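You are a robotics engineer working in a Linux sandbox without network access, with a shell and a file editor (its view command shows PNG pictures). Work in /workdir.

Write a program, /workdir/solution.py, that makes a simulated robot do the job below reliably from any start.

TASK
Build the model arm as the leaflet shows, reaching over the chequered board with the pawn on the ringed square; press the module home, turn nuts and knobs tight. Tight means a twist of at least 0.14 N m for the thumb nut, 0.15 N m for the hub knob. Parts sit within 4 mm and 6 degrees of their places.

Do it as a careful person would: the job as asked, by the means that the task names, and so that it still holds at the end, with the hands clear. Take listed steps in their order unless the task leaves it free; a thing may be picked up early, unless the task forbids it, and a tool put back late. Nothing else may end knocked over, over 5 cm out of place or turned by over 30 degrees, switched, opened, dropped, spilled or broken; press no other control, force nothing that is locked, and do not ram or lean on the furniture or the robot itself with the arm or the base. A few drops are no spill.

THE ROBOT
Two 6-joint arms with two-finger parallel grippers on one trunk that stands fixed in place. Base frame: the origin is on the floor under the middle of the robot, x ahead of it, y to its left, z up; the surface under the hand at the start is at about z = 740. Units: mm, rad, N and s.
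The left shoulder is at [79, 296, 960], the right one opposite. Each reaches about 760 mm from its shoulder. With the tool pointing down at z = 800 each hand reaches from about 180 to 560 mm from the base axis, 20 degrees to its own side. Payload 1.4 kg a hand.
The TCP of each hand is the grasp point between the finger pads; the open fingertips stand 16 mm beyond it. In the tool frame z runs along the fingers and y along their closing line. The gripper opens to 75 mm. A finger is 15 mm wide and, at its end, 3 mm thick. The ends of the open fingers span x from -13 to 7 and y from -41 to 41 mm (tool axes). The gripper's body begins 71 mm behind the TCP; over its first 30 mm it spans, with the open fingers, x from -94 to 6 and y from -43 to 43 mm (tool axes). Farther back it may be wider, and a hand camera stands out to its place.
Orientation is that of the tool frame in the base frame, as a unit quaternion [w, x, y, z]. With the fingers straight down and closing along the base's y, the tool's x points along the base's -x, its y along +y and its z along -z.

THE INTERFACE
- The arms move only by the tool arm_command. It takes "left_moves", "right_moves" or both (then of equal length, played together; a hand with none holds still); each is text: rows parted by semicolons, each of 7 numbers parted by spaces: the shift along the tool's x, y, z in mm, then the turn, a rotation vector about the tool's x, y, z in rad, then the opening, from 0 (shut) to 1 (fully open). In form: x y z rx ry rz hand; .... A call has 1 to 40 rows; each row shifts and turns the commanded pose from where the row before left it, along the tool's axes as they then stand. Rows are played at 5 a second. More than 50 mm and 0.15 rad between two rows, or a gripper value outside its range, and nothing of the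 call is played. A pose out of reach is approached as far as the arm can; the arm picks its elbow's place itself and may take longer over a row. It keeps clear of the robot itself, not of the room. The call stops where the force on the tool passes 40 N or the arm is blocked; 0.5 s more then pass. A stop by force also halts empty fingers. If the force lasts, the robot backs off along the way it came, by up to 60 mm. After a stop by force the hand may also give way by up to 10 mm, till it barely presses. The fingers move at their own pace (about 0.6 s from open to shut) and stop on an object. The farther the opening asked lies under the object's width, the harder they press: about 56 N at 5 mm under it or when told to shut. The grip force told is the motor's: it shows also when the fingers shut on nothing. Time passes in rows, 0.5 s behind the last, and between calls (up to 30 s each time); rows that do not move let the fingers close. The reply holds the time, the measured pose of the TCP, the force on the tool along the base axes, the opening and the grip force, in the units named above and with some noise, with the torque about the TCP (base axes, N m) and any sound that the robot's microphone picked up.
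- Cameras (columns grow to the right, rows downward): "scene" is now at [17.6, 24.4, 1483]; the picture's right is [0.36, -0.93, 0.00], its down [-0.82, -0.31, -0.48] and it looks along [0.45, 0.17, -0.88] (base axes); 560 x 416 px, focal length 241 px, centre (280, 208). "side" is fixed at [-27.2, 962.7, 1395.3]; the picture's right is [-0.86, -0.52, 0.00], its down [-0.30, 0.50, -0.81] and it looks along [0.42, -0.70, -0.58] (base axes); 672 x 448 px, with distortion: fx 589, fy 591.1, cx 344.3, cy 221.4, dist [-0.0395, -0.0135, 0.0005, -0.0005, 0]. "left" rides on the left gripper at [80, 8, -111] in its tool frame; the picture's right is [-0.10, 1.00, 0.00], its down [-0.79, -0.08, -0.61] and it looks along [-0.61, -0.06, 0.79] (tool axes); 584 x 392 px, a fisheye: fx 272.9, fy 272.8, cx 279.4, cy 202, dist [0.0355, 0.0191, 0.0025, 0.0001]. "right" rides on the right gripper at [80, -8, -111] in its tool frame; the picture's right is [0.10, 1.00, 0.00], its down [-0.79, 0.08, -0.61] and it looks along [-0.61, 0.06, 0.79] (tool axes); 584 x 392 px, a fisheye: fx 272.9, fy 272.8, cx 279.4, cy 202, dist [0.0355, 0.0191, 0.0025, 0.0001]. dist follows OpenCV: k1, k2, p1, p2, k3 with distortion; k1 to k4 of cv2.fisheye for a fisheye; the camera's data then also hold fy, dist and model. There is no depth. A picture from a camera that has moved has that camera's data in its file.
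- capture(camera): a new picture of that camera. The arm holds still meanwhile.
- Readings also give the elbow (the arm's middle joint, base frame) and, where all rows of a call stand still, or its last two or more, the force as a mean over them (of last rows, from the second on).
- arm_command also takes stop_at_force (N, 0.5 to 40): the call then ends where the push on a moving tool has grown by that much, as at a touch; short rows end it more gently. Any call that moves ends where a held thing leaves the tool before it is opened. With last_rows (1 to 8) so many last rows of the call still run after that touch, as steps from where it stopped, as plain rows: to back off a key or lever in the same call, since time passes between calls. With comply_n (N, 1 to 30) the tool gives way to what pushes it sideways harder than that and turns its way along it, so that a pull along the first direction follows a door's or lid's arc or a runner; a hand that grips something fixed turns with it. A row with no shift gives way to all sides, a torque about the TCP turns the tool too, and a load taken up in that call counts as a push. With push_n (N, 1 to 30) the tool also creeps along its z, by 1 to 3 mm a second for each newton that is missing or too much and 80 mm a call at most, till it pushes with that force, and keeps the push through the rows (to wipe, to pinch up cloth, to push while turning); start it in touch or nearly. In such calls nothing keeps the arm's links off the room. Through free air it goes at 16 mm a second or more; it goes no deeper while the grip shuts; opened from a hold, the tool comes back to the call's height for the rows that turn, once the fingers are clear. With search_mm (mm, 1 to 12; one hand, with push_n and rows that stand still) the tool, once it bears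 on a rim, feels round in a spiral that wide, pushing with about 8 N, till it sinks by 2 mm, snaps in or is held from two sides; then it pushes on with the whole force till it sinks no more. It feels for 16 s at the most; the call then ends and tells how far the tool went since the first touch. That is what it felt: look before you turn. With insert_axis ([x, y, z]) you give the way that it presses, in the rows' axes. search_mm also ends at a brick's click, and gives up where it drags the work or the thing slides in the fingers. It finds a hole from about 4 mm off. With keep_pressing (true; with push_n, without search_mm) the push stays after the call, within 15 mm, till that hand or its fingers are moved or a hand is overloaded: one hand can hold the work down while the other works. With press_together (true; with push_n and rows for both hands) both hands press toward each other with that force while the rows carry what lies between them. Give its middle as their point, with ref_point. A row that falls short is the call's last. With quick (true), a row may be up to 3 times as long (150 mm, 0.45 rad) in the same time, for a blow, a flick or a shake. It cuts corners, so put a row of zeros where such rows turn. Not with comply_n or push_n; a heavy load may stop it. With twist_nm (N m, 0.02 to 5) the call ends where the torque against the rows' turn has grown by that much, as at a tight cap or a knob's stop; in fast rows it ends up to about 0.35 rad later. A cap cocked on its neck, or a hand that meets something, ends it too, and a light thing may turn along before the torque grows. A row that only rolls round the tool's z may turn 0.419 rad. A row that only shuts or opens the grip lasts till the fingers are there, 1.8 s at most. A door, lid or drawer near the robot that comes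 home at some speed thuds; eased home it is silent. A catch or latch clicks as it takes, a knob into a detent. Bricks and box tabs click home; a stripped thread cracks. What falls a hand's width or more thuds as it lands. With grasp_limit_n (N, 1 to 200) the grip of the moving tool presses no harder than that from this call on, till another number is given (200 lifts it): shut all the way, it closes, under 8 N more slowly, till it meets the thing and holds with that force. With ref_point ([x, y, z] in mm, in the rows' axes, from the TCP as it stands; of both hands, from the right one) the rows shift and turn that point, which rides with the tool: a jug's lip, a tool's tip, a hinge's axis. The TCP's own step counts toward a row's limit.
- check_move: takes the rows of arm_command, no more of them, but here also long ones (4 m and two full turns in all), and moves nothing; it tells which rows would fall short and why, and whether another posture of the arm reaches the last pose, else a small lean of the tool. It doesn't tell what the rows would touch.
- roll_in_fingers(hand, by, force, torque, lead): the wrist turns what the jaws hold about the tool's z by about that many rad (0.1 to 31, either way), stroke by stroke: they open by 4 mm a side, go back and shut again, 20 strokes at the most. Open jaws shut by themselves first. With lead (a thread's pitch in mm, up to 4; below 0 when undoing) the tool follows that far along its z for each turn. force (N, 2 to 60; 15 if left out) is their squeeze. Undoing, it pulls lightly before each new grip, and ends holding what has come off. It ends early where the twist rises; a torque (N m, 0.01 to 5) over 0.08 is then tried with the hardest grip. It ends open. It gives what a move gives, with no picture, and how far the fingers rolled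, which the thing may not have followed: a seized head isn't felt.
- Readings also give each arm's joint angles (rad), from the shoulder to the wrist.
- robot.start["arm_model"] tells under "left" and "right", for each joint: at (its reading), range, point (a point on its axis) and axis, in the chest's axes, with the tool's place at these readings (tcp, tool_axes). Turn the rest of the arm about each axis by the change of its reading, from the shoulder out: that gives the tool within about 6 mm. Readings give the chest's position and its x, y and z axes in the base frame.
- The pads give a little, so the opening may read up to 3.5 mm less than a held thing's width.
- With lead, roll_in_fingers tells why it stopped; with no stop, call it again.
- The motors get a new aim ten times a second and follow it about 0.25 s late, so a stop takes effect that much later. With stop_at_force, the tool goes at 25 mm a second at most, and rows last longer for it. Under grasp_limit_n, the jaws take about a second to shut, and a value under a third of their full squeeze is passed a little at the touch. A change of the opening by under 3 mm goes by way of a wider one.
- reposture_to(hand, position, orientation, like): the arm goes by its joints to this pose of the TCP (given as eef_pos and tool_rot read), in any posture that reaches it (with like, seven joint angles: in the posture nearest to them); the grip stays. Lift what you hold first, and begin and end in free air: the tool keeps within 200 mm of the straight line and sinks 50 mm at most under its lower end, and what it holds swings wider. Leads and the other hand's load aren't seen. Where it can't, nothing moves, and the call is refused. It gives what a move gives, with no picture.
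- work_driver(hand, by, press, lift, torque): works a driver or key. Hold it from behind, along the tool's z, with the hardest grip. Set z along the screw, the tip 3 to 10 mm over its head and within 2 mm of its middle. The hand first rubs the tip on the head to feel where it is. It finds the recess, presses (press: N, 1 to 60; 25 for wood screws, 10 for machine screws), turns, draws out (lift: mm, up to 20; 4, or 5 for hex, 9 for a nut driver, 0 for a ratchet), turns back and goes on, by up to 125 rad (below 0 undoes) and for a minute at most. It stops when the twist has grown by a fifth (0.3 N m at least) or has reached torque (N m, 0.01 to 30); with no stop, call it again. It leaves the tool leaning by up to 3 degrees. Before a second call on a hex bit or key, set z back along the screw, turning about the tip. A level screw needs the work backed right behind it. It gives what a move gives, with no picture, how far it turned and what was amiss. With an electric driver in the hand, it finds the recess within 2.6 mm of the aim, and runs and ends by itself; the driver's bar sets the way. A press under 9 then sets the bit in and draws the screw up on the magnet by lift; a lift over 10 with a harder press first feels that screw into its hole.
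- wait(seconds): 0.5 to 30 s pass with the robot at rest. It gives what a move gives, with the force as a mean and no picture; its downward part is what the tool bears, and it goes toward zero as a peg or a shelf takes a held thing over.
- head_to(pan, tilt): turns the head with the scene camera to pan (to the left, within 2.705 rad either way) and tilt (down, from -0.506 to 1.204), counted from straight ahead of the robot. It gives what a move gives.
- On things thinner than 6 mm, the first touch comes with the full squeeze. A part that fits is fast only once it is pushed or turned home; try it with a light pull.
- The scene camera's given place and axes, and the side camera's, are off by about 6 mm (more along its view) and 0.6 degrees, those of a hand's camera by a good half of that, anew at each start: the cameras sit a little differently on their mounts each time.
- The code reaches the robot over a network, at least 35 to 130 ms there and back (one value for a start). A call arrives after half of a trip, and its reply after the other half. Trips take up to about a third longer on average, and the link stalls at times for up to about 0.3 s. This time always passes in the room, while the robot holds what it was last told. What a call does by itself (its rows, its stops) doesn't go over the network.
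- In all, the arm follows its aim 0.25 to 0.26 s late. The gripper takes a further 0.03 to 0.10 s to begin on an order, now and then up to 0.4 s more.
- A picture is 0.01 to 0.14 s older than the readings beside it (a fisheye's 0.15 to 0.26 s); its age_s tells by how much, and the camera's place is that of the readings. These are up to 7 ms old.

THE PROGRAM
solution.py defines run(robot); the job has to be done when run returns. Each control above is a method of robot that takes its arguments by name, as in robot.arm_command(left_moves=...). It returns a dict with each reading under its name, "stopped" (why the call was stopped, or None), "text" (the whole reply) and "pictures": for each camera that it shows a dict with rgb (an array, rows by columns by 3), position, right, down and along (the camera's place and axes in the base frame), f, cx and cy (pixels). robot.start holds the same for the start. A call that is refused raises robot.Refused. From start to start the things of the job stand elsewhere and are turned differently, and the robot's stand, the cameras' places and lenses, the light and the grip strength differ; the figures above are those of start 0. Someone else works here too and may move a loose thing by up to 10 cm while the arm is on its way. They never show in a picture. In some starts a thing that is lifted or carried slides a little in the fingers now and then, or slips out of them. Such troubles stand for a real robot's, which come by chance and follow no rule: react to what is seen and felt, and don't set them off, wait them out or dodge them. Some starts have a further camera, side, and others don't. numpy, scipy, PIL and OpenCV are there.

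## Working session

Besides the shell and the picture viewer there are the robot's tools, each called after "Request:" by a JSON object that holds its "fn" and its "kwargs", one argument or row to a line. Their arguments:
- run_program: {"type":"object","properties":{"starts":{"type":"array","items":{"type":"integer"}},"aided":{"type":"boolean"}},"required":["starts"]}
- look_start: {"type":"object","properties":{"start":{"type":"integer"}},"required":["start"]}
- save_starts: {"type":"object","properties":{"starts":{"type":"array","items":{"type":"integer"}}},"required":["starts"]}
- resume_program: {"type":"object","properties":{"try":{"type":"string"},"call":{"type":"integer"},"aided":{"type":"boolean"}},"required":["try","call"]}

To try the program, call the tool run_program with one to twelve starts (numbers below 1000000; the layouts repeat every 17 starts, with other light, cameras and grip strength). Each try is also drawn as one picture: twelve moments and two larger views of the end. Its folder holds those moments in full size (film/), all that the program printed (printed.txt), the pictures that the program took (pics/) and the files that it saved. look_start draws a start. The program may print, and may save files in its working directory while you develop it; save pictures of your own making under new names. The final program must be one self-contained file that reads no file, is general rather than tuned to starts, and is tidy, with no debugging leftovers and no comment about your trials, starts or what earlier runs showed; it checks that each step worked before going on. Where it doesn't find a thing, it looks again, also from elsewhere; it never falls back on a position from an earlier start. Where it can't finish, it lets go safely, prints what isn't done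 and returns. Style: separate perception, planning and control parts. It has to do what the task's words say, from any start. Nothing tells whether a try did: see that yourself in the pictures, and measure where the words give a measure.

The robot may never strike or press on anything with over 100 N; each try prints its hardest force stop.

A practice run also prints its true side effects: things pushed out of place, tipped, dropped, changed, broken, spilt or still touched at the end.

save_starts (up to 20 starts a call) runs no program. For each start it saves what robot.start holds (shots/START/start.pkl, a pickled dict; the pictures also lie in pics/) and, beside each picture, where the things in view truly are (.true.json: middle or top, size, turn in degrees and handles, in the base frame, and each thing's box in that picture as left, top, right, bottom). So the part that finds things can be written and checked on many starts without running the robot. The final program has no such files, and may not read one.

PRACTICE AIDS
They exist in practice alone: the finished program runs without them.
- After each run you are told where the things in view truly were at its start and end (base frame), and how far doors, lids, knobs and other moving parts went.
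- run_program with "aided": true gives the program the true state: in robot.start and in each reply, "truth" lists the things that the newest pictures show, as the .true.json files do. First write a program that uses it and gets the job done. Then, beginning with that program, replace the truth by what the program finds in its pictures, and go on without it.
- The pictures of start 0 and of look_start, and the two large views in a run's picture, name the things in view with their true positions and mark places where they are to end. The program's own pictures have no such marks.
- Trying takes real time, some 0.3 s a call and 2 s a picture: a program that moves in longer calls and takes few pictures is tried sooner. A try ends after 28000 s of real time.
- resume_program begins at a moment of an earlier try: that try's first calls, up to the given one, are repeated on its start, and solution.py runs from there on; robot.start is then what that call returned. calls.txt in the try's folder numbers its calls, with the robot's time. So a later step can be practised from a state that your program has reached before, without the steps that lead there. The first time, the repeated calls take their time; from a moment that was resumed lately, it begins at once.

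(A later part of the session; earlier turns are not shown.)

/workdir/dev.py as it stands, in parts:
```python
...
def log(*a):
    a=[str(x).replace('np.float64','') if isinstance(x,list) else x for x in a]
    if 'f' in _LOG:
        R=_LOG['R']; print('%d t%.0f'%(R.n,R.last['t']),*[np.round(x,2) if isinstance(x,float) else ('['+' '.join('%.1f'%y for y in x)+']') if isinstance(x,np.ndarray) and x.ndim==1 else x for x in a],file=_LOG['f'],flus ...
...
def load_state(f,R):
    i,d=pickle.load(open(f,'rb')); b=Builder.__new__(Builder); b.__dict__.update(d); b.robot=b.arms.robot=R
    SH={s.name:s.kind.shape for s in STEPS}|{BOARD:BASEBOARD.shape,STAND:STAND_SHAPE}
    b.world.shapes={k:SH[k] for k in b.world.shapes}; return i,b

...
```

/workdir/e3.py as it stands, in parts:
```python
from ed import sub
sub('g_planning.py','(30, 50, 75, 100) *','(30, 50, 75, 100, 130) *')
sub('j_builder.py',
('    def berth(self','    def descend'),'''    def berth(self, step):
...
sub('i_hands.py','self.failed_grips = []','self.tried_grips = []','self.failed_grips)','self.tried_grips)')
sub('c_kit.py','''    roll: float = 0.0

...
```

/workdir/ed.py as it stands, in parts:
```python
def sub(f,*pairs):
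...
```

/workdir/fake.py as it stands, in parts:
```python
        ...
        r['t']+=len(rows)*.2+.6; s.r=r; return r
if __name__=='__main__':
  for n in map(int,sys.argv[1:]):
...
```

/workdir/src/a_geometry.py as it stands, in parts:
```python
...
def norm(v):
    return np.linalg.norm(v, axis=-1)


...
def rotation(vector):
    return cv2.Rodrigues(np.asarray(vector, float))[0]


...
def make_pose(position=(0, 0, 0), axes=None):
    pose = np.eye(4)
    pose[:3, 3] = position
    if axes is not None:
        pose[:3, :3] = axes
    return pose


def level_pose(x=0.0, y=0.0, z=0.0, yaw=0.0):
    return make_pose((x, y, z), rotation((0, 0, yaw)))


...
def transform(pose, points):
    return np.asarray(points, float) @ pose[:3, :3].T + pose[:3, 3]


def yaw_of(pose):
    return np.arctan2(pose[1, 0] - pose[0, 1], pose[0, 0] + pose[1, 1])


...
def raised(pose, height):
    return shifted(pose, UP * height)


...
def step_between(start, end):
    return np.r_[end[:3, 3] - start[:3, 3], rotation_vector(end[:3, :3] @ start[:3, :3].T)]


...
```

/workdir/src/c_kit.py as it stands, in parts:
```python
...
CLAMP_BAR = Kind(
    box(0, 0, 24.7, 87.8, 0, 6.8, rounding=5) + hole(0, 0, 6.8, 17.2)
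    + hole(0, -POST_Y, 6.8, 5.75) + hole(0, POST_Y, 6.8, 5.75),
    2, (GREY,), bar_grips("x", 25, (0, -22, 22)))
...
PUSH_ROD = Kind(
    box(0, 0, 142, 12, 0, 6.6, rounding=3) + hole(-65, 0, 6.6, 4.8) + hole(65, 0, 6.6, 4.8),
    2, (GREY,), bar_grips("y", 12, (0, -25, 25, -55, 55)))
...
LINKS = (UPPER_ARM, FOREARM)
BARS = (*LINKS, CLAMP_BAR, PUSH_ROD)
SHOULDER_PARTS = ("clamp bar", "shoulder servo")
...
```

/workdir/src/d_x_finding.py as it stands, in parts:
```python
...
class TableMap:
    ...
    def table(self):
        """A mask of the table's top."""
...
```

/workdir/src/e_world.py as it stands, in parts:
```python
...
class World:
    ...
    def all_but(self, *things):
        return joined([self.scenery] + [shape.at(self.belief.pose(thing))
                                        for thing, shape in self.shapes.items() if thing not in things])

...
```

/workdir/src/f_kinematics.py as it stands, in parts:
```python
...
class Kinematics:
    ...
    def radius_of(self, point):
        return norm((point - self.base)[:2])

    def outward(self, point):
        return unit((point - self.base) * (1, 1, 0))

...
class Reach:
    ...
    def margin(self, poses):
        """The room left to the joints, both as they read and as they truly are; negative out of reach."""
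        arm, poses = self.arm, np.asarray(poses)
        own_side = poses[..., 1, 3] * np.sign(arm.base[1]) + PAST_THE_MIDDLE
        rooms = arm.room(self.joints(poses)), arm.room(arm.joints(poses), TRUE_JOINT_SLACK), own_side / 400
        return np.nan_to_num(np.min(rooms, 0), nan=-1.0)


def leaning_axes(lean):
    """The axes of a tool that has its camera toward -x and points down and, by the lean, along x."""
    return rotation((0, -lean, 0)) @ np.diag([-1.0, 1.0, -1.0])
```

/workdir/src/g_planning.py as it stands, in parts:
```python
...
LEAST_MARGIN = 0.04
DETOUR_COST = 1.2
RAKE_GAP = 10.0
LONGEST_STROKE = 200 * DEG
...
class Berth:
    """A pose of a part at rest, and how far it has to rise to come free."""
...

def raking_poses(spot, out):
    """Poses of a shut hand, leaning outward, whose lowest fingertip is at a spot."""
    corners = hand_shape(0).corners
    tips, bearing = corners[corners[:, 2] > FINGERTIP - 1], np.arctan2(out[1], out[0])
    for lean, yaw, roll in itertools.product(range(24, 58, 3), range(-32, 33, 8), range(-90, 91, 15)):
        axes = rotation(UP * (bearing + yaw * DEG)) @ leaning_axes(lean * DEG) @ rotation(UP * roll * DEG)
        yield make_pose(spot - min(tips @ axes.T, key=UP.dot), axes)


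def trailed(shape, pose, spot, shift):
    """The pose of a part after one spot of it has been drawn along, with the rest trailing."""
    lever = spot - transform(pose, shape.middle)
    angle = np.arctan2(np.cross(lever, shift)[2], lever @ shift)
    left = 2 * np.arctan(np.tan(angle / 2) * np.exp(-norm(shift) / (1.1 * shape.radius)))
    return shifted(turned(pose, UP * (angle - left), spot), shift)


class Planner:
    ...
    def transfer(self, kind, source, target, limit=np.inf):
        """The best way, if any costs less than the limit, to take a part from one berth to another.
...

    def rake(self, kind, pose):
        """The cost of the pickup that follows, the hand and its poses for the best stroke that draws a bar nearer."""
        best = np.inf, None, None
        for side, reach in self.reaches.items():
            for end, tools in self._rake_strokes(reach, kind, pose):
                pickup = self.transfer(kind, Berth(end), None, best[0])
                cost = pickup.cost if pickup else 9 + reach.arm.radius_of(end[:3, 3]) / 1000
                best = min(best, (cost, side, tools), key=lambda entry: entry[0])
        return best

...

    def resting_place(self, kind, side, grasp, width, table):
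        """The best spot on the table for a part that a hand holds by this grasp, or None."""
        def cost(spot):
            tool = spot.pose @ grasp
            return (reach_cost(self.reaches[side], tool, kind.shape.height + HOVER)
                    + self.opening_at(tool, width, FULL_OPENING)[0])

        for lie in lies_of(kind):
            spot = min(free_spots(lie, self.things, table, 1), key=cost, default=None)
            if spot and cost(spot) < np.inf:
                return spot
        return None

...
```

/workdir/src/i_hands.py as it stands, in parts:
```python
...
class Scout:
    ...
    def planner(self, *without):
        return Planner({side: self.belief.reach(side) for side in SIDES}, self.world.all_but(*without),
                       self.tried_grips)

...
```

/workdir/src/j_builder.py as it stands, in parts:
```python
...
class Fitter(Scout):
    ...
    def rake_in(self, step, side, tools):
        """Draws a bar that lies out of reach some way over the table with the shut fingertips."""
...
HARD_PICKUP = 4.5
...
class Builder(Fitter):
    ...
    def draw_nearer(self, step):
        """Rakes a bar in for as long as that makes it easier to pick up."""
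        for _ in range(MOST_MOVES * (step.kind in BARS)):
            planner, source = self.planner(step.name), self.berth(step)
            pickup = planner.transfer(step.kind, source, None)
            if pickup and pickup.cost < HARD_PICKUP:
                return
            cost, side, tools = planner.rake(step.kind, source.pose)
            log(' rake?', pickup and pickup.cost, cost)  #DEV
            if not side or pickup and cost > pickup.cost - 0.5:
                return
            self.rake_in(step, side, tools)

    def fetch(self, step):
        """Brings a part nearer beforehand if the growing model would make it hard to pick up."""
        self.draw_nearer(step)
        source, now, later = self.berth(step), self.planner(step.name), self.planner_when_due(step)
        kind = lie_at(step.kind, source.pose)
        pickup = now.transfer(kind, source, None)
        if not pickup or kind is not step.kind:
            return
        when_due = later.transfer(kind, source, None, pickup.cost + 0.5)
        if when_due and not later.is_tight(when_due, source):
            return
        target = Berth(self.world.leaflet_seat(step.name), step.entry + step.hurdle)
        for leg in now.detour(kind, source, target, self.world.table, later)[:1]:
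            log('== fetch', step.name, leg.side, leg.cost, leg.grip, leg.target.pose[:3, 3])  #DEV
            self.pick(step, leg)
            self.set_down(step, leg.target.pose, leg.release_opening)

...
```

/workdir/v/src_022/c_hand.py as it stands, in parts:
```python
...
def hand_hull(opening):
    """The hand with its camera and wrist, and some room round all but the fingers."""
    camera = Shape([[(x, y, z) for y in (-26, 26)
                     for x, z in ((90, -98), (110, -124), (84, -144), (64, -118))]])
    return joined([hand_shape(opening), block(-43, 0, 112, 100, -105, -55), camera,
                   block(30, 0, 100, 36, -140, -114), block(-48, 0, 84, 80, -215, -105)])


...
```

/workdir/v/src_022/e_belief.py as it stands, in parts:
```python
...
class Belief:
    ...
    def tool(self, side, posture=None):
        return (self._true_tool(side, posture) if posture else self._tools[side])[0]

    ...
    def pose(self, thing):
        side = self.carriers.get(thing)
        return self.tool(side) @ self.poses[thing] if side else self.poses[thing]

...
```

```bash
cd /workdir; for s in 19 20 21 23 24 25 26 27; do echo "--- $s"; grep -E "SETBACK|found|==|missing" runs/023_start$s/log.txt | cut -c1-190; done
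```

```text
--- 19
36 t45 missing []
36 t45 == pawn  [('left', (0.0), (0, 0, 'y', 9, 10, 0.0, 0.0, 0.0), 0)]
46 t79 SETBACK pawn dropped on purpose
55 t93 found pawn [411.2 279.5 747.1] [-1.0 0.1 -0.1]
55 t93 == pawn FALLEN [('left', (2.1), ((12.9), (0.0), 'y', 9, 1.2, 0.0, 0.0, 0.0), 50)]
77 t132 found pawn [404.5 281.8 740.0] [0.0 0.0 1.0]
77 t132 == pawn  [('left', (0.0), (0, 0, 'y', 9, 10, 0.0, 0.0, 0.0), 0)]
91 t153 == first thumb nut  [('left', (0.4), (0, 0, 'y', 21, 5, 0.0, 0.0, 0.0), -12)]
101 t169 SETBACK first thumb nut dropped on purpose
110 t183 found first thumb nut [402.4 312.6 754.2] [0.0 -0.0 -1.0]
110 t183 == first thumb nut FALLEN [('left', (1.7), ((0.0), (0.0), 'y', 21, 1.2, 0.0, 0.0, 0.0), 50)]
132 t224 found first thumb nut [403.9 305.1 750.2] [-0.5 -0.9 0.0]
132 t224 == first thumb nut FALLEN [('left', (1.7), ((8.0), (0.0), 'y', 21, (3.2), 0.0, 0.0, 0.0), 50)]
154 t261 found first thumb nut [404.5 286.8 740.0] [0.0 0.0 1.0]
154 t261 == first thumb nut  [('left', (0.4), (0, 0, 'y', 21, 5, 0.0, 0.0, 0.0), -12)]
--- 20
36 t47 missing []
36 t47 == module  [('left', (0.2), (0, 0, 'x', 22, 7, 0.1, 0.0, 0.0), 0)]
46 t80 SETBACK module there is no free way
56 t95 == module  [('left', (0.0), (0, 0, 'y', 15, 7, 0.0, 0.0, 0.0), 0)]
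73 t122 == finger servo  [('left', (0.7), (0, 0, 'y', 12, 12.5, 0.0, 0.0, 0.0), 16)]
84 t143 SETBACK finger servo there is no free way
95 t160 == finger servo  [('left', (0.4), (0, 0, 'y', 12, 12.5, 0.0, 0.0, 0.0), 16)]
--- 21
36 t49 missing []
36 t49 == shoulder servo  [('left', (0.3), (0, 0, 'y', 20, 23.5, 0.0, 0.0, 0.0), -12)]
46 t90 SETBACK shoulder servo dropped on purpose
55 t105 found shoulder servo [298.6 331.8 750.0] [-1.0 -0.2 0.0]
55 t105 == shoulder servo FALLEN [('left', (0.8), ((0.0), (25.0), 'x', 54, (3.0), 0.2, 0.0, 0.0), -12), ('right', (1.7), ((0.0), (22.0), 'x', 54, (3.0), 0.0, 0.0, 0.0), 50)]
77 t155 found shoulder servo [344.6 125.9 750.0] [-0.5 -0.9 0.0]
77 t155 == shoulder servo FALLEN [('right', (1.7), ((0.0), (22.0), 'x', 54, (3.0), 0.0, 0.0, 0.0), 50)]
100 t217 found shoulder servo [381.5 -276.1 740.0] [0.0 0.0 1.0]
100 t217 == shoulder servo  [('right', (0.0), (0, 0, 'y', 20, 23.5, 0.0, 0.0, 0.0), 0), ('left', (0.1), (0, 0, 'y', 20, 23.5, 0.0, 0.0, 0.0), 0)]
115 t248 == shoulder servo  [('left', (0.1), (0, 0, 'y', 20, 23.5, 0.0, 0.0, 0.0), 0)]
131 t281 == shoulder knob  [('left', (0.0), (0, 0, 'y', 25, 4, 0.0, 0.0, 0.0), 0)]
141 t302 SETBACK shoulder knob dropped on purpose
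150 t316 found shoulder knob [317.3 234.8 752.5] [0.7 -0.7 0.0]
150 t316 == shoulder knob FALLEN [('left', (2.1), ((7.0), (0.0), 'y', 25, (5.5), 0.0, 0.0, 0.0), -24)]
170 t354 found shoulder knob [355.6 319.4 740.0] [0.0 0.0 1.0]
170 t354 == shoulder knob  [('left', (0.0), (0, 0, 'y', 25, 4, 0.0, 0.0, 0.0), 0)]
--- 23
36 t45 missing []
36 t45 == model gripper  [('left', (0.8), (0, 0, 'x', 28, 78.5, 0.0, 0.0, 0.0), 24)]
46 t85 SETBACK model gripper dropped on purpose
55 t98 found model gripper [299.5 295.4 747.0] [-0.2 1.0 0.1]
55 t98 == model gripper  [('left', (0.0), ((0.0), (-81.39), 'x', 28, (4.26), 0.0, 0.0, 0.0), 0), ('right', (3.6), ((0.0), (-81.39), 'x', 28, (4.26), 0.0, 0.0, 0.0), -24)]
77 t154 found model gripper [223.1 -35.9 747.0] [1.0 0.0 0.1]
77 t154 == model gripper  [('right', (3.4), ((0.0), (-81.39), 'x', 28, (4.26), 0.0, 0.0, 0.0), -24)]
97 t192 == battery  [('left', (0.4), (0, 0, 'y', 58, 9.5, 0.2, 0.0, 0.0), 0)]
108 t217 SETBACK battery dropped on purpose
117 t230 found battery [483.7 343.4 740.0] [0.0 0.0 1.0]
117 t230 == battery  [('left', (0.0), (0, 0, 'x', 32, 9.5, 0.0, 0.0, 0.0), 0)]
--- 24
36 t46 missing []
36 t46 == first thumb nut  [('left', (0.0), (0, 0, 'y', 21, 5, 0.0, 0.0, 0.0), 0)]
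46 t77 SETBACK first thumb nut dropped on purpose
55 t91 found first thumb nut [424.7 255.5 740.0] [0.0 0.0 1.0]
55 t91 == first thumb nut  [('left', (0.0), (0, 0, 'y', 21, 5, 0.0, 0.0, 0.0), 0)]
71 t114 == model gripper  [('right', (1.1), (0, 0, 'x', 28, 78.5, 0.0, 0.0, 0.0), 32)]
83 t140 SETBACK model gripper dropped on purpose
92 t153 found model gripper [354.5 -250.2 747.0] [-0.8 -0.6 0.1]
92 t153 == model gripper  []
92 t153 SETBACK model gripper no hand can take it to its place
94 t162 == model gripper  []
94 t162 SETBACK model gripper no hand can take it to its place
96 t165 == model gripper  []
96 t165 SETBACK model gripper no hand can take it to its place
98 t168 == model gripper  []
98 t168 SETBACK model gripper no hand can take it to its place
100 t172 == model gripper  []
100 t172 SETBACK model gripper no hand can take it to its place
102 t175 == model gripper  []
102 t175 SETBACK model gripper no hand can take it to its place
104 t179 == model gripper  []
104 t179 SETBACK model gripper no hand can take it to its place
--- 25
36 t45 missing []
36 t45 == first counterweight  [('right', (0.0), (0, 0, 'y', 30, 4, 0.0, 0.0, 0.0), 0), ('left', (0.4), (0, 0, 'y', 30, 4, 0.0, 0.0, 0.0), -12)]
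46 t77 SETBACK first counterweight dropped on purpose
55 t90 found first counterweight [373.2 -277.1 740.0] [0.0 0.0 1.0]
55 t90 == first counterweight  [('right', (0.0), (0, 0, 'y', 30, 4, 0.0, 0.0, 0.0), 0), ('left', (0.4), (0, 0, 'y', 30, 4, 0.0, 0.0, 0.0), -12)]
70 t113 == first counterweight  [('left', (0.4), (0, 0, 'y', 30, 4, 0.0, 0.0, 0.0), -12)]
88 t142 == pawn  [('right', (0.0), (0, 0, 'y', 9, 10, 0.0, 0.0, 0.0), 0)]
99 t166 SETBACK pawn dropped on purpose
108 t179 found pawn [354.8 -279.3 747.1] [-1.0 -0.0 -0.1]
108 t179 == pawn FALLEN [('right', (0.0), ((12.9), (0.0), 'y', 9, 1.2, 0.0, 0.0, 0.0), 0), ('right', (2.1), ((12.9), (0.0), 'y', 9, 1.2, 0.0, 0.0, 0.0), 50)]
114 t193 SETBACK pawn the fingers have missed the part
117 t196 == pawn FALLEN [('right', (0.0), ((12.9), (0.0), 'y', 9, 1.2, 0.0, 0.0, 0.0), 0), ('right', (2.1), ((12.9), (0.0), 'y', 9, 1.2, 0.0, 0.0, 0.0), 50)]
123 t207 SETBACK pawn the fingers have missed the part
126 t210 == pawn FALLEN [('right', (0.2), ((15.88), (0.0), 'y', 9, 1.2, 0.2, 0.0, 0.0), 0), ('right', (3.1), ((15.88), (0.0), 'y', 9, 1.2, 0.2, 0.0, 0.0), -33)]
146 t244 found pawn [470.6 -263.9 747.1] [0.9 -0.3 -0.1]
146 t244 == pawn FALLEN [('right', (0.4), ((15.88), (0.0), 'y', 9, 1.2, 0.2, 0.0, 0.0), 8), ('right', (3.1), ((15.88), (0.0), 'y', 9, 1.2, 0.2, 0.0, 0.0), -33)]
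148 t254 SETBACK pawn the part is not where it was
156 t267 found pawn [352.8 -296.4 747.1] [0.0 1.0 -0.1]
156 t267 == pawn FALLEN [('right', (2.8), ((12.9), (0.0), 'y', 9, 1.2, 0.0, 0.0, 0.0), -33)]
180 t315 found pawn [387.1 2.2 740.0] [0.0 0.0 1.0]
180 t315 == pawn  [('right', (0.0), (0, 0, 'y', 9, 10, 0.0, 0.0, 0.0), 0)]
--- 26
36 t47 missing []
36 t47 == elbow servo  [('right', (1.4), (0, 0, 'y', 20, 23.5, 0.0, 0.0, 0.0), -33)]
47 t84 SETBACK elbow servo dropped on purpose
56 t97 found elbow servo [369.6 -274.1 759.2] [-1.0 -0.1 0.3]
56 t97 == elbow servo FALLEN [('right', (1.5), ((-25.47), (0.0), 'y', 20, (19.51), 0.0, 0.0, 0.0), 24)]
78 t142 found elbow servo [379.6 -278.5 740.0] [0.0 0.0 1.0]
78 t142 == elbow servo  [('right', (1.3), (0, 0, 'y', 20, 23.5, 0.0, 0.0, 0.0), -33)]
93 t168 == driver board  [('left', (0.0), (8, 0, 'y', 8, 2.5, 0.0, 0.0, 0.0), 0)]
104 t193 SETBACK driver board dropped on purpose
113 t206 found driver board [402.3 294.7 740.0] [0.0 0.0 1.0]
113 t206 == driver board  [('left', (0.0), (8, 0, 'y', 8, 2.5, 0.0, 0.0, 0.0), 0)]
--- 27
36 t44 missing []
36 t44 == shoulder horn  [('left', (0.7), (0, 0, 'any', 34, 1.2, 0.0, 0.0, 0.0), 24)]
46 t79 SETBACK shoulder horn dropped on purpose
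55 t92 found shoulder horn [350.9 329.7 740.0] [0.0 0.0 1.0]
55 t92 == shoulder horn  [('left', (0.0), (0, 0, 'any', 34, 1.2, 0.0, 0.0, 0.0), 0)]
72 t118 == module  [('left', (0.1), (0, 0, 'x', 22, 7, 0.1, 0.0, 0.0), 0)]
82 t136 SETBACK module there is no free way
92 t149 == module  [('left', (0.0), (0, 0, 'y', 15, 7, 0.0, 0.0, 0.0), 0)]
```

```bash
cd /workdir; for s in 5 22 39 56; do echo "--- $s"; grep -E "SETBACK|found|==|missing| rake\?| rake (l|r)" runs/023_start$s/log.txt | cut -c1-170 | head -16; done
```

```text
--- 5
36 t48 missing []
36 t48  rake? None 5.31
36 t48  rake right [-46.5 -25.0 1.4] [0.7 0.5 -0.5] [0.3 -0.9 -0.4]
54 t103 found push rod [671.5 -28.0 740.0] [0.0 0.0 1.0]
54 t103  rake? None inf
--- 22
36 t46 missing []
36 t46  rake? None 5.27
36 t46  rake right [-46.4 -25.2 1.4] [0.7 0.5 -0.5] [0.3 -0.9 -0.4]
54 t102 found push rod [673.5 -26.7 740.0] [0.0 0.0 1.0]
54 t102  rake? None 9.66
54 t102  rake right [-22.8 -21.7 0.9] [0.5 0.3 -0.8] [0.6 -0.8 -0.0]
110 t218 SETBACK push rod the part is nowhere to be seen
156 t322 SETBACK push rod the part is nowhere to be seen
202 t425 SETBACK push rod the part is nowhere to be seen
248 t527 SETBACK push rod the part is nowhere to be seen
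294 t630 SETBACK push rod the part is nowhere to be seen
--- 39
36 t45 missing []
36 t45  rake? None 5.3
36 t45  rake right [-46.5 -24.9 1.4] [0.7 0.5 -0.5] [0.3 -0.9 -0.4]
54 t98 found push rod [669.9 -28.1 740.0] [0.0 0.0 1.0]
54 t98  rake? None inf
--- 56
36 t47 missing []
36 t47  rake? None 5.37
36 t47  rake right [-46.6 -24.9 1.4] [0.7 0.5 -0.5] [0.3 -0.9 -0.4]
54 t102 found push rod [673.6 -26.6 740.0] [0.0 0.0 1.0]
54 t102  rake? None 9.66
54 t102  rake right [-24.0 -21.1 0.3] [0.5 0.3 -0.8] [0.6 -0.8 -0.0]
110 t219 SETBACK push rod the part is nowhere to be seen
156 t323 SETBACK push rod the part is nowhere to be seen
202 t426 SETBACK push rod the part is nowhere to be seen
248 t529 SETBACK push rod the part is nowhere to be seen
294 t633 SETBACK push rod the part is nowhere to be seen
```

```bash
cd /workdir; sed -n '/rake?/,$p' runs/023_start5/log.txt | cut -c1-200 | head -40; echo; sed -n '/rake? None 9/,$p' runs/023_start22/log.txt | cut -c1-200 | head -40; ls runs/023_start5/film runs/023_start5/pics | tail -30 | tr '\n' ' '
```

```text
36 t48  rake? None 5.31
36 t48  rake right [-46.5 -25.0 1.4] [0.7 0.5 -0.5] [0.3 -0.9 -0.4]
38 t78   see baseboard 0.83/0.83 n124 s0 [0.2 -0.2 -0.4 -0.0 -0.1 -0.1] 
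38 t78   see push rod 0.85/0.85 n101 s0 [-1.1 -0.9 0.6 0.1 -0.1 0.1] 
40 t80   descend [-1.5 0.3 4.3 -0.1 0.6 -0.2] 0.6
41 t81   descend [0.4 0.4 4.9 0.1 -0.1 0.3] 0.28
42 t82   descend [0.4 0.0 -0.8 -0.1 0.0 0.3] 1.14
43 t84   rake [3.3 1.7 -0.3 0.3 -1.6 -0.1] 1.68
43 t84    truth push rod err [7.5 2.9 -0.7 -0.3] in board [42.2 158.8 4.0] yaw -169.0 tilt 0 board [551.0, 35.0] -91.0
44 t86   rake [2.3 1.1 2.6 0.3 -0.8 -0.1] -0.25
44 t86    truth push rod err [17.5 7.9 0.3 -1.3] in board [47.4 148.9 3.0] yaw -168.0 tilt 0 board [551.0, 35.0] -91.0
45 t87   rake [3.4 2.5 4.5 -0.1 -0.9 0.3] -0.9
45 t87    truth push rod err [27.5 12.9 0.3 -1.3] in board [52.6 138.9 3.0] yaw -168.0 tilt 0 board [551.0, 35.0] -91.0
46 t89   rake [3.1 1.2 4.4 0.4 -0.8 0.2] 0.02
46 t89    truth push rod err [39.5 18.9 0.3 -1.3] in board [58.8 127.0 3.0] yaw -168.0 tilt 0 board [551.0, 35.0] -91.0
50 t96   see baseboard 0.80/0.80 n1331 s3 [-0.3 0.1 0.6 -0.0 0.0 -0.2] 
52 t100   see baseboard 0.78/0.78 n1525 s1 [-0.2 -0.4 0.2 -0.0 0.1 0.0] 
54 t103   see baseboard 0.80/0.80 n1464 s2 [-0.9 0.4 -0.2 0.1 0.1 0.1] 
54 t103    candidate 0 0.87 128 [671.5 -28.0 740.0]
54 t103 found push rod [671.5 -28.0 740.0] [0.0 0.0 1.0]
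54 t103  rake? None inf

54 t102  rake? None 9.66
54 t102  rake right [-22.8 -21.7 0.9] [0.5 0.3 -0.8] [0.6 -0.8 -0.0]
56 t112   see baseboard 0.82/0.83 n134 s6 [1.1 -2.4 -1.1 -0.1 -0.2 -0.1] 
56 t112   see push rod 0.82/0.82 n41 s0 [1.2 -2.3 0.2 -0.0 -0.0 -0.7] 
58 t114   descend [-1.7 -0.6 4.7 -0.1 0.4 -0.1] 0.5
59 t115   descend [-0.7 -0.4 3.3 -0.1 0.5 -0.1] 0.86
60 t116   descend [3.0 1.1 -0.7 0.2 -1.0 0.3] 0.86
61 t117   rake [3.8 3.0 0.9 0.5 -1.2 0.5] -1.53
61 t117    truth push rod err [5.4 0.7 -0.7 0.3] in board [62.9 119.1 4.0] yaw -171.0 tilt 0 board [551.0, 35.0] -91.0
62 t119   rake [0.5 2.6 1.4 0.2 0.1 0.4] 1.16
62 t119    truth push rod err [10.4 4.7 -0.7 1.3] in board [67.0 114.2 4.0] yaw -172.0 tilt 0 board [551.0, 35.0] -91.0
63 t120   rake [1.6 1.2 2.4 0.1 -0.1 0.1] 0.44
63 t120    truth push rod err [12.4 9.7 -0.7 3.3] in board [72.1 112.3 4.0] yaw -174.0 tilt 0 board [551.0, 35.0] -91.0
64 t121   rake [3.1 2.2 4.0 0.2 -0.9 -0.0] 1.35
64 t121    truth push rod err [15.4 13.7 -0.7 4.3] in board [76.1 109.3 4.0] yaw -175.0 tilt 0 board [551.0, 35.0] -91.0
68 t128   see baseboard 0.82/0.82 n1273 s17 [-1.0 0.1 0.2 -0.0 0.0 -0.5] 
70 t132   see baseboard 0.80/0.80 n1487 s3 [-0.6 -0.4 -0.2 -0.1 -0.0 -0.1] 
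72 t135   see baseboard 0.80/0.80 n1420 s8 [-1.3 -0.6 -0.6 0.1 0.1 -0.1] 
75 t148   see baseboard 0.87/0.87 n1449 s8 [-0.7 -0.4 -0.4 0.1 -0.0 -0.4] 
77 t153   see baseboard 0.89/0.89 n1291 s4 [-0.4 -0.2 0.1 -0.0 0.1 -0.2] 
79 t157   see baseboard 0.82/0.82 n619 s4 [-0.1 0.9 -0.7 0.2 0.0 -0.1] 
81 t161   see baseboard 0.96/0.96 n551 s3 [-1.1 -0.8 -0.4 0.0 0.0 -0.2] 
83 t165   see baseboard 0.89/0.89 n1335 s4 [0.8 -0.3 0.4 -0.0 -0.1 -0.1] 
85 t169   see baseboard 0.86/0.86 n1428 s8 [0.8 -0.6 0.1 0.0 0.1 -0.2] 
87 t173   see baseboard 0.00/0.00 n0 s0 [0.0 0.0 0.0 0.0 0.0 0.0] 
89 t177   see baseboard 0.80/0.80 n52 s1 [0.9 0.6 -0.2 0.0 -0.0 0.1] 
91 t181   see baseboard 0.85/0.85 n366 s2 [0.5 0.6 -0.8 0.1 -0.0 -0.1] 
94 t188   see baseboard 0.82/0.82 n1031 s10 [-0.4 -0.6 -0.4 0.1 0.0 -0.4] 
96 t192   see baseboard 0.81/0.81 n1463 s4 [0.1 -0.9 0.6 -0.1 -0.0 -0.2] 
98 t196   see baseboard 0.67/0.68 n52 s0 [-0.3 -0.1 -0.5 -0.0 0.1 -0.0] 
100 t200   see baseboard 0.73/0.73 n1063 s6 [-1.6 0.1 0.4 0.1 -0.0 -0.1] 
102 t204   see baseboard 0.82/0.82 n1569 s2 [-0.1 -0.2 0.4 -0.0 -0.1 -0.1] 
104 t207   see baseboard 0.83/0.83 n1435 s6 [-1.2 0.2 -1.0 -0.0 0.1 -0.1] 
106 t212   see baseboard 0.00/0.00 n0 s0 [0.0 0.0 0.0 0.0 0.0 0.0] 
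108 t215   see baseboard 0.00/0.00 n0 s0 [0.0 0.0 0.0 0.0 0.0 0.0] 
110 t218   see baseboard 0.89/0.89 n189 s1 [-0.8 0.8 0.8 0.1 0.0 0.0] 
110 t218 SETBACK push rod the part is nowhere to be seen
114 t233   see baseboard 0.82/0.82 n1275 s6 [-0.8 -0.3 -0.1 -0.0 0.1 -0.2] 
116 t236   see baseboard 0.80/0.80 n1478 s1 [0.2 -0.5 -0.2 -0.0 -0.0 -0.0] 
118 t240   see baseboard 0.80/0.80 n1400 s3 [-0.4 0.1 0.0 0.1 0.0 -0.2] 
025_right.json 025_right.png 027_left.json 027_left.png 028_right.json 028_right.png 031_left.json 031_left.png 032_right.json 032_right.png 034_left.json 034_left.png 035_right.json 035_right.png 038_left.json 038_left.png 039_right.json 039_right.png 041_left.json 041_left.png 042_right.json 042_right.png 045_right.json 045_right.png 060_right.json 060_right.png 062_right.json 062_right.png 065_right.json 065_right.png 
```

View /workdir/runs/023_start5/film.png

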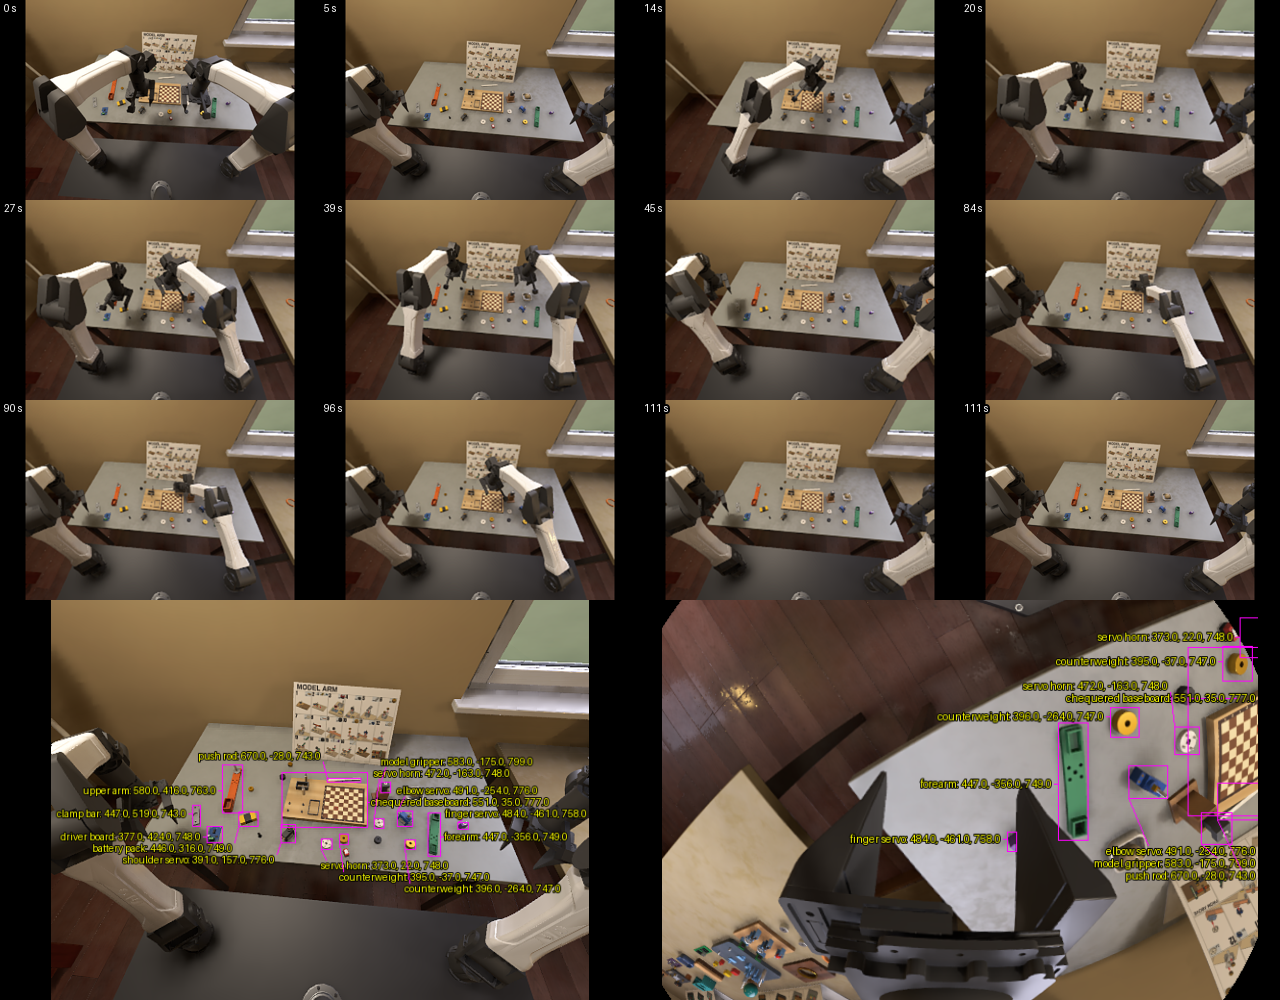

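```bash
cd /workdir; cat src/c_hand.py src/f_kinematics.py; cat > top.py <<'EOF'
from dev import *
def top(b,extra=(),name='v/top.png',box_=(300,850,-520,480),s=1.1):
    x0,x1,y0,y1=box_; im=np.full((int((x1-x0)*s),int((y1-y0)*s),3),255,np.uint8)
    P=lambda p:np.rint(np.c_[(y1-p[:,1])*s,(x1-p[:,0])*s]).astype(np.int32)
    for c in sorted(b.world.all_but().solids,key=lambda c:c[:,2].max()):
        g=int(np.clip(230-2*(c[:,2].max()-740),0,255)); cv2.fillConvexPoly(im,cv2.convexHull(P(c)),(g,g,g))
    for sh,col in extra:
        for c in sh.solids: cv2.polylines(im,[cv2.convexHull(P(c))],True,col,1)
    for x in range(x0//100*100,x1,100): cv2.putText(im,str(x),(0,int((x1-x)*s)),0,.4,(255,0,0))
    for y in range(y0//100*100,y1,100): cv2.putText(im,str(y),(int((y1-y)*s),im.shape[0]-3),0,.4,(255,0,0))
    cv2.imwrite(name,im)
if __name__=='__main__':
    _,b=load_state(sys.argv[1],None); top(b)
    for n in (5,22,39,56):
        _,b=load_state('runs/023_start%d/state_36.pkl'%n,None); print([(b.belief.errors[s][:6]/DEG).round(1) for s in SIDES])
EOF
python top.py runs/023_start5/state_36.pkl
```

```text
# The robot's hand, in its tool frame. A finger's cross-sections are given as z,
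# x of the back edge, and y of the inner and outer face beyond half the opening.
FINGER_FRONT = 6.6
FINGER_SECTIONS = ((15.8, -7, 0.3, 3.2), (-8, -29, 0.8, 6.9), (-36, -55, 2, 18.5),
                   (-58, -92, 2.5, 22), (-72, -92, 2.5, 22))
FINGERTIP = 16.0
FULL_OPENING = 75.0


def hand_shape(opening):
    solids = [[(x, side * (opening / 2 + y), z) for z, back, *faces in pair
               for x in (FINGER_FRONT, back) for y in faces]
              for side in (-1, 1) for pair in itertools.pairwise(FINGER_SECTIONS)]
    return Shape(solids) + block(-43, 0, 102, 90, -101, -58)


@cache
def hand_hull(opening):
    """The hand with its camera and wrist, and some room round all but the fingers."""
    camera = Shape([[(x, y, z) for y in (-26, 26)
                     for x, z in ((90, -98), (110, -124), (84, -144), (64, -118))]])
    return joined([hand_shape(opening), block(-43, 0, 112, 100, -105, -55), camera,
                   block(30, 0, 100, 36, -140, -114), block(-48, 0, 84, 80, -215, -105)])


def finger_outline(opening):
    """The edges of the fingers that their own camera sees against the table."""
    segments = (((-4.1, -0.8, 13), (-42.5, 2.2, -22), 1), ((6.6, 3.14, 13), (6.6, 6.17, -4), 2),
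                ((6.6, 7.65, -12), (6.6, 19.3, -40), 1), ((6.6, 0.94, 15.3), (6.6, 2.14, 15.3), 6))
    apart = np.array([0, opening / 2, 0])
    return joined(line((start + apart) * (1, side, 1), (end + apart) * (1, side, 1), weight)
                  for side in (-1, 1) for start, end, weight in segments)
# =============================================================================
# Planning: what an arm can reach
# =============================================================================

MOVING_JOINTS = [0, 1, 3, 4, 5, 6]
LINK_MASSES = np.array([1.4, 1.0, 0.45, 0.4, 0.7])
LEAST_ELBOW_BEND = 0.38
STRETCH_WORTH = np.array([1, 1, 0.45, 1, 1, 1])  # an elbow that is nearly straight moves the tool little
TRUE_JOINT_SLACK = np.array([0, 0, 0.12, 0.02, 0, 0.02])  # how much farther the joints truly go
PAST_THE_MIDDLE = 190


class Kinematics:
    """One arm: a turntable, three pitch joints, a sideways wrist joint and a roll joint."""

    def __init__(self, model, chest):
        self.rest = np.array(model["at"])[MOVING_JOINTS]
        self.limits = np.array(model["range"])[MOVING_JOINTS]
        self.limits[2, 0] = max(self.limits[2, 0], LEAST_ELBOW_BEND)
        self.points = transform(chest, np.array(model["point"])[MOVING_JOINTS])
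        self.axes = unit(np.array(model["axis"])[MOVING_JOINTS]) @ chest[:3, :3].T
        self.tool = chest @ make_pose(model["tcp"], orthonormal(np.transpose(model["tool_axes"])))
        self.base = self.points[0]
        wrist = self.points[5] + self.axes[5] * ((self.points[4] - self.points[5]) @ self.axes[5])
        self.wrist = transform(inverse(self.tool), wrist)
        self.shoulder = np.array([norm((self.points[1] - self.base)[:2]), self.points[1, 2]])
        self.lengths = norm(np.diff(np.vstack([self.points[1:4], wrist]), axis=0))
        self.rest_angles = self._angles(self.tool)
        self.signs = np.sign([wrap(self._angles(self.forward(self.rest + step)) - self.rest_angles)[i]
                              for i, step in enumerate(0.02 * np.eye(6))])

    def chain(self, joints):
        """A point on each joint's axis, the axes, and the tool's pose."""
        motion, points, axes = np.eye(4), [], []
        for point, axis, angle in zip(self.points, self.axes, joints - self.rest):
            points.append(transform(motion, point))
            axes.append(motion[:3, :3] @ axis)
            motion = turned(motion, axes[-1] * angle, points[-1])
        return np.array(points), np.array(axes), motion @ self.tool

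    def forward(self, joints):
        return self.chain(joints)[2]

    def jacobian_and_load(self, joints):
        """The tool's step per rad of each joint, gravity's torque (N m) on each, the tool's pose."""
        points, axes, tool = self.chain(joints)
        middles = np.vstack([(points[1:3] + points[2:4]) / 2, points[4:], points[5] + 30 * tool[:3, 2]])
        borne = np.triu(np.tile(LINK_MASSES, (6, 1)), -1)
        moments = 9.81e-3 * (borne @ middles - borne.sum(1)[:, None] * points)
        load = moments[:, 0] * axes[:, 1] - moments[:, 1] * axes[:, 0]
        return np.c_[np.cross(axes, tool[:3, 3] - points), axes].T, load, tool

    def _angles(self, poses):
        """The arm's geometric angles at tool poses; NaN beyond its reach."""
        wrist = poses[..., :3, :3] @ self.wrist + poses[..., :3, 3]
        offset = (wrist - self.base) * (1, 1, 0)
        out = unit(offset)
        aside = np.cross(UP, out)
        finger, closing = poses[..., :3, 2], poses[..., :3, 1]
        pitch = np.arctan2(finger[..., 2], (finger * out).sum(-1))
        swing = np.arcsin((finger * aside).sum(-1).clip(-1, 1))
        roll = np.arctan2((np.cross(aside, closing) * finger).sum(-1), (aside * closing).sum(-1))
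        upper, fore, hand = self.lengths
        ahead = norm(offset) - self.shoulder[0] - hand * np.cos(pitch)
        above = wrist[..., 2] - self.shoulder[1] - hand * np.sin(pitch)
        cosine = (ahead ** 2 + above ** 2 - upper ** 2 - fore ** 2) / (2 * upper * fore)
        bend = np.where(np.abs(cosine) < 1, np.arccos(np.clip(cosine, -1, 1)), np.nan)
        lift = np.arctan2(above, ahead) + np.arctan2(fore * np.sin(bend), upper + fore * np.cos(bend))
        return np.stack([np.arctan2(out[..., 1], out[..., 0]), lift, bend,
                         pitch - lift + bend, swing, roll], -1)

    def joints(self, poses):
        return self.rest + self.signs * (self._angles(np.asarray(poses)) - self.rest_angles)

    def room(self, joints, slack=0.0):
        """How far the joint nearest to its end is from it."""
        low, high = self.limits.T
        return np.minimum((joints - low + slack) * STRETCH_WORTH, high - joints + slack).min(-1)

    def radius_of(self, point):
        return norm((point - self.base)[:2])

    def outward(self, point):
        return unit((point - self.base) * (1, 1, 0))

    def pose_at(self, bearing, radius, height, lean):
        """A tool pose by its bearing (degrees, toward the arm's own side) and outward lean."""
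        turn = level_pose(*self.base[:2], 0, bearing * DEG * np.sign(self.base[1]))
        return turn @ make_pose((radius, 0, height), leaning_axes(lean * DEG))


class Reach:
    """Kinematics in terms of the tool's true poses and the joints' readings."""

    def __init__(self, arm, offsets, mount, extension):
        self.arm, self.offsets, self.mount, self.extension = arm, offsets, mount, extension

    def joints(self, poses):
        return self.arm.joints(inverse(self.mount) @ poses @ inverse(self.extension)) - self.offsets

    def forward(self, joints):
        return self.mount @ self.arm.forward(joints + self.offsets) @ self.extension

    def margin(self, poses):
        """The room left to the joints, both as they read and as they truly are; negative out of reach."""
        arm, poses = self.arm, np.asarray(poses)
        own_side = poses[..., 1, 3] * np.sign(arm.base[1]) + PAST_THE_MIDDLE
        rooms = arm.room(self.joints(poses)), arm.room(arm.joints(poses), TRUE_JOINT_SLACK), own_side / 400
        return np.nan_to_num(np.min(rooms, 0), nan=-1.0)


def leaning_axes(lean):
    """The axes of a tool that has its camera toward -x and points down and, by the lean, along x."""
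    return rotation((0, -lean, 0)) @ np.diag([-1.0, 1.0, -1.0])
[array([ 0. ,  0.1, -0.3, -3.4, -0.1,  1. ]), array([-0.2,  0.3, -0.2, -0.5, -1.4, -0.9])]
[array([ 0. , -0. , -0.4, -3.4, -0.2,  1. ]), array([-0.2,  0.2, -0.1, -0.7, -1.5, -1. ])]
[array([ 0. ,  0.2, -0.4, -3.4, -0.2,  0.9]), array([-0.2,  0.3, -0.2, -0.4, -1.4, -0.9])]
[array([ 0. ,  0.1, -0.4, -3.5, -0.1,  0.9]), array([-0.2,  0.3, -0.2, -0.4, -1.4, -0.9])]
```

View /workdir/v/top.png

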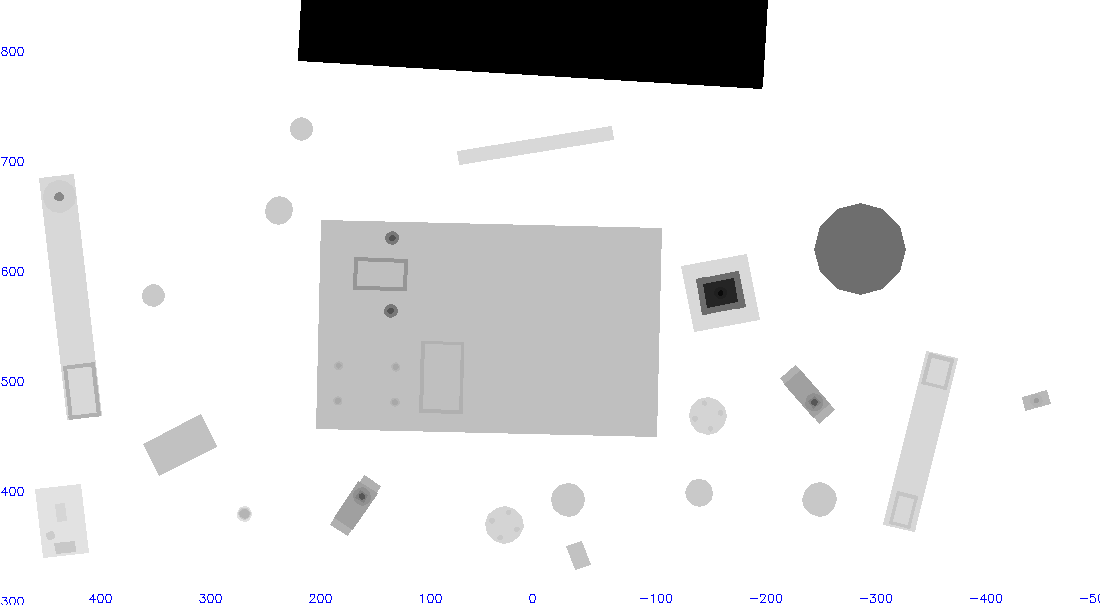

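```bash
cd /workdir; cat ed.py; cat > e4.py <<'EOF'
from ed import sub
sub('g_planning.py',
('def raking_poses(spot, out):','def trailed('),
'''def raking_poses(spot, out, away, height):
    """Poses of a shut hand that leans outward, with its fingertips on the table.

    Up to the height, the fingers lie on the side `away` of the spot and just reach it.
    """
    tip, next_section = ([(x, side * outer, z) for x in (FINGER_FRONT, back) for side in (-1, 1)]
                         for z, back, _, outer in FINGER_SECTIONS[:2])
    edges, bearing = np.linspace(tip, next_section, 16).reshape(-1, 3), np.arctan2(out[1], out[0])
    for lean, yaw, roll in itertools.product(range(24, 58, 3), range(-32, 33, 8), range(-90, 91, 15)):
        axes = rotation(UP * (bearing + yaw * DEG)) @ leaning_axes(lean * DEG) @ rotation(UP * roll * DEG)
        points = edges @ axes.T
        lowest = points[:, 2].min()
        low = points[points[:, 2] < lowest + height]
        yield make_pose(spot - (*low[(low @ away).argmin(), :2], lowest), axes)


''',
'RAKE_GAP = 10.0','RAKE_GAP = 3.0',
('    def rake(self, kind, pose):','    def resting_place('),
'''    def rake(self, kind, pose, limit):
        """The best stroke of the fingertips that turns a bar: the cost of the pickup after it, hand and poses."""
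        best = None
        ends = {(grip.x, grip.y, 1) for grip in kind.grips if grip.swing}
        for (side, reach), end, face in itertools.product(self.reaches.items(), (min(ends), max(ends)), (-1, 1)):
            for outcome, tools in self._rake_strokes(reach, kind, pose, transform(pose, end), face):
                pickup = self.transfer(kind, Berth(outcome), None, limit)
                cost = pickup.cost if pickup else self.remoteness(kind, outcome)
                if cost < limit:
                    best, limit = (cost, side, tools), cost
        return best

    def remoteness(self, kind, pose):
        """Stands in for the cost of picking up a part that is out of reach."""
        corners = kind.shape.at(pose).corners
        return min(reach.arm.radius_of(corner) for reach in self.reaches.values() for corner in corners) / 40

    def _rake_strokes(self, reach, kind, pose, spot, face):
        """Strokes against one face of a bar at a spot: its pose after each, and the tool's poses."""
        grip = kind.grips[0]
        away = face * pose[:3, "xy".index(grip.across)]
        edge = spot + away * grip.width / 2
        first = self._fingertips_at(reach, edge + away * RAKE_GAP, away,
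                                    lambda tool: tool[2, 2] - 3 * min(reach.margin(tool), 0.14))
        for heading, length in itertools.product((-40, -20, 0, 20, 40), (25, 45, 70, 100) * (first is not None)):
            shift = rotation(UP * heading * DEG) @ away * -length
            outcome = trailed(kind.shape, pose, spot, shift)
            if self.things.gap(kind.shape, outcome, 14) >= 14:
                last = self._fingertips_at(reach, edge + shift, away,
                                           lambda tool: -np.trace(first[:3, :3].T @ tool[:3, :3]))
                if last is not None:
                    yield outcome, (first, last)

    def _fingertips_at(self, reach, spot, away, cost):
        """The cheapest pose, if any, that has the shut fingers beside a spot of a bar and the hand clear."""
        tools = np.array(list(raking_poses(spot, reach.arm.outward(spot), away, BAR_HEIGHT)))
        return next((tool for tool in sorted(tools[reach.margin(tools) > LEAST_MARGIN], key=cost)
                     if self.obstacles.gap(hand_hull(0), raised(tool, 2), 1) > 0.5), None)

''')
sub('c_kit.py','BARS = (*LINKS, CLAMP_BAR, PUSH_ROD)','BARS, BAR_HEIGHT = (*LINKS, CLAMP_BAR, PUSH_ROD), 6.8')
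sub('j_builder.py',
('            pickup = planner.transfer(step.kind, source, None)\n            if pickup and','    def fetch('),
'''            pickup = planner.transfer(step.kind, source, None)
            cost = pickup.cost if pickup else planner.remoteness(step.kind, source.pose)
            stroke = cost > HARD_PICKUP and planner.rake(step.kind, source.pose, cost - 0.5)
            log(' rake?', cost, stroke and stroke[0])  #DEV
            if not stroke:
                return
            self.rake_in(step, *stroke[1:])

''')
EOF
python e4.py; cat > t67.py <<'EOF'
from dev import *
from top import top
_,b=load_state('runs/023_start5/state_36.pkl',None)
for off,P in ((0,level_pose(717,-6,740,99*DEG)),(0,level_pose(670,-28,740,97*DEG)),(-3,level_pose(717,-6,740,99*DEG))):
    for s in SIDES: b.belief.errors[s][3]+=off*DEG; b.belief.errors[s][18]+=off*3.85; b.belief.errors[s][20]+=-off*.8
    pl=b.planner('push rod')
    for k in range(4):
        t0=time.time(); pk=pl.transfer(PUSH_ROD,Berth(P),None); print(off,'pickup',pk and (pk.side,round(pk.cost,1),pk.grip.x,round(pk.grip.swing/DEG),pk.grip.roll,round(np.arcsin(-pk.grasp[2,0])/DEG)),P[:2,3],yaw_of(P)/DEG)
        c=pk.cost if pk else pl.remoteness(PUSH_ROD,P)
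        if c<4: break
        r=pl.rake(PUSH_ROD,P,c-.5)
        if not r: print('none',time.time()-t0); break
        cost,side,T=r
        a,c=(transform(t,(0,0,16)) for t in T); print('  ',cost,side,a,c,[np.arccos(-t[2,2])/DEG for t in T],b.belief.reach(side).margin(T),norm(step_between(*T)[3:])/DEG,time.time()-t0,flush=True)
        P=next(e for x in (-55,55) for f in (-1,1) for e,t in pl._rake_strokes(pl.reaches[side],PUSH_ROD,P,transform(P,(x,0,1)),f) if np.allclose(t[1],T[1]))
EOF
timeout 550 python t67.py
```

```text
def sub(f,*pairs):
    p='/workdir/src/'+f; s=open(p).read()
    for a,b in zip(pairs[::2],pairs[1::2]):
        if isinstance(a,tuple):
            i=s.index(a[0]); j=s.index(a[1],i+1) if a[1] else len(s); s=s[:i]+b+s[j:]
        else:
            assert s.count(a)==1,(f,s.count(a),a); s=s.replace(a,b)
    open(p,'w').write(s)
0 pickup None [717.  -6.] 99.0
   5.587837769633997 right [744.42 -45.66 744.77] [ 693.56 -102.87  744.06] [np.float64(54.0), np.float64(42.0)] [0.08 0.28] 16.238023758136272 8.039153814315796
0 pickup ('right', np.float64(5.6), -25, 0, -0.22, 50) [697.93 -61.27] 70.61529707084114
none 6.9402923583984375
0 pickup ('right', np.float64(6.7), -55, -24, -0.22, 45) [670. -28.] 97.0
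none 3.701411724090576
-3 pickup None [717.  -6.] 99.0
none 2.73012638092041
```

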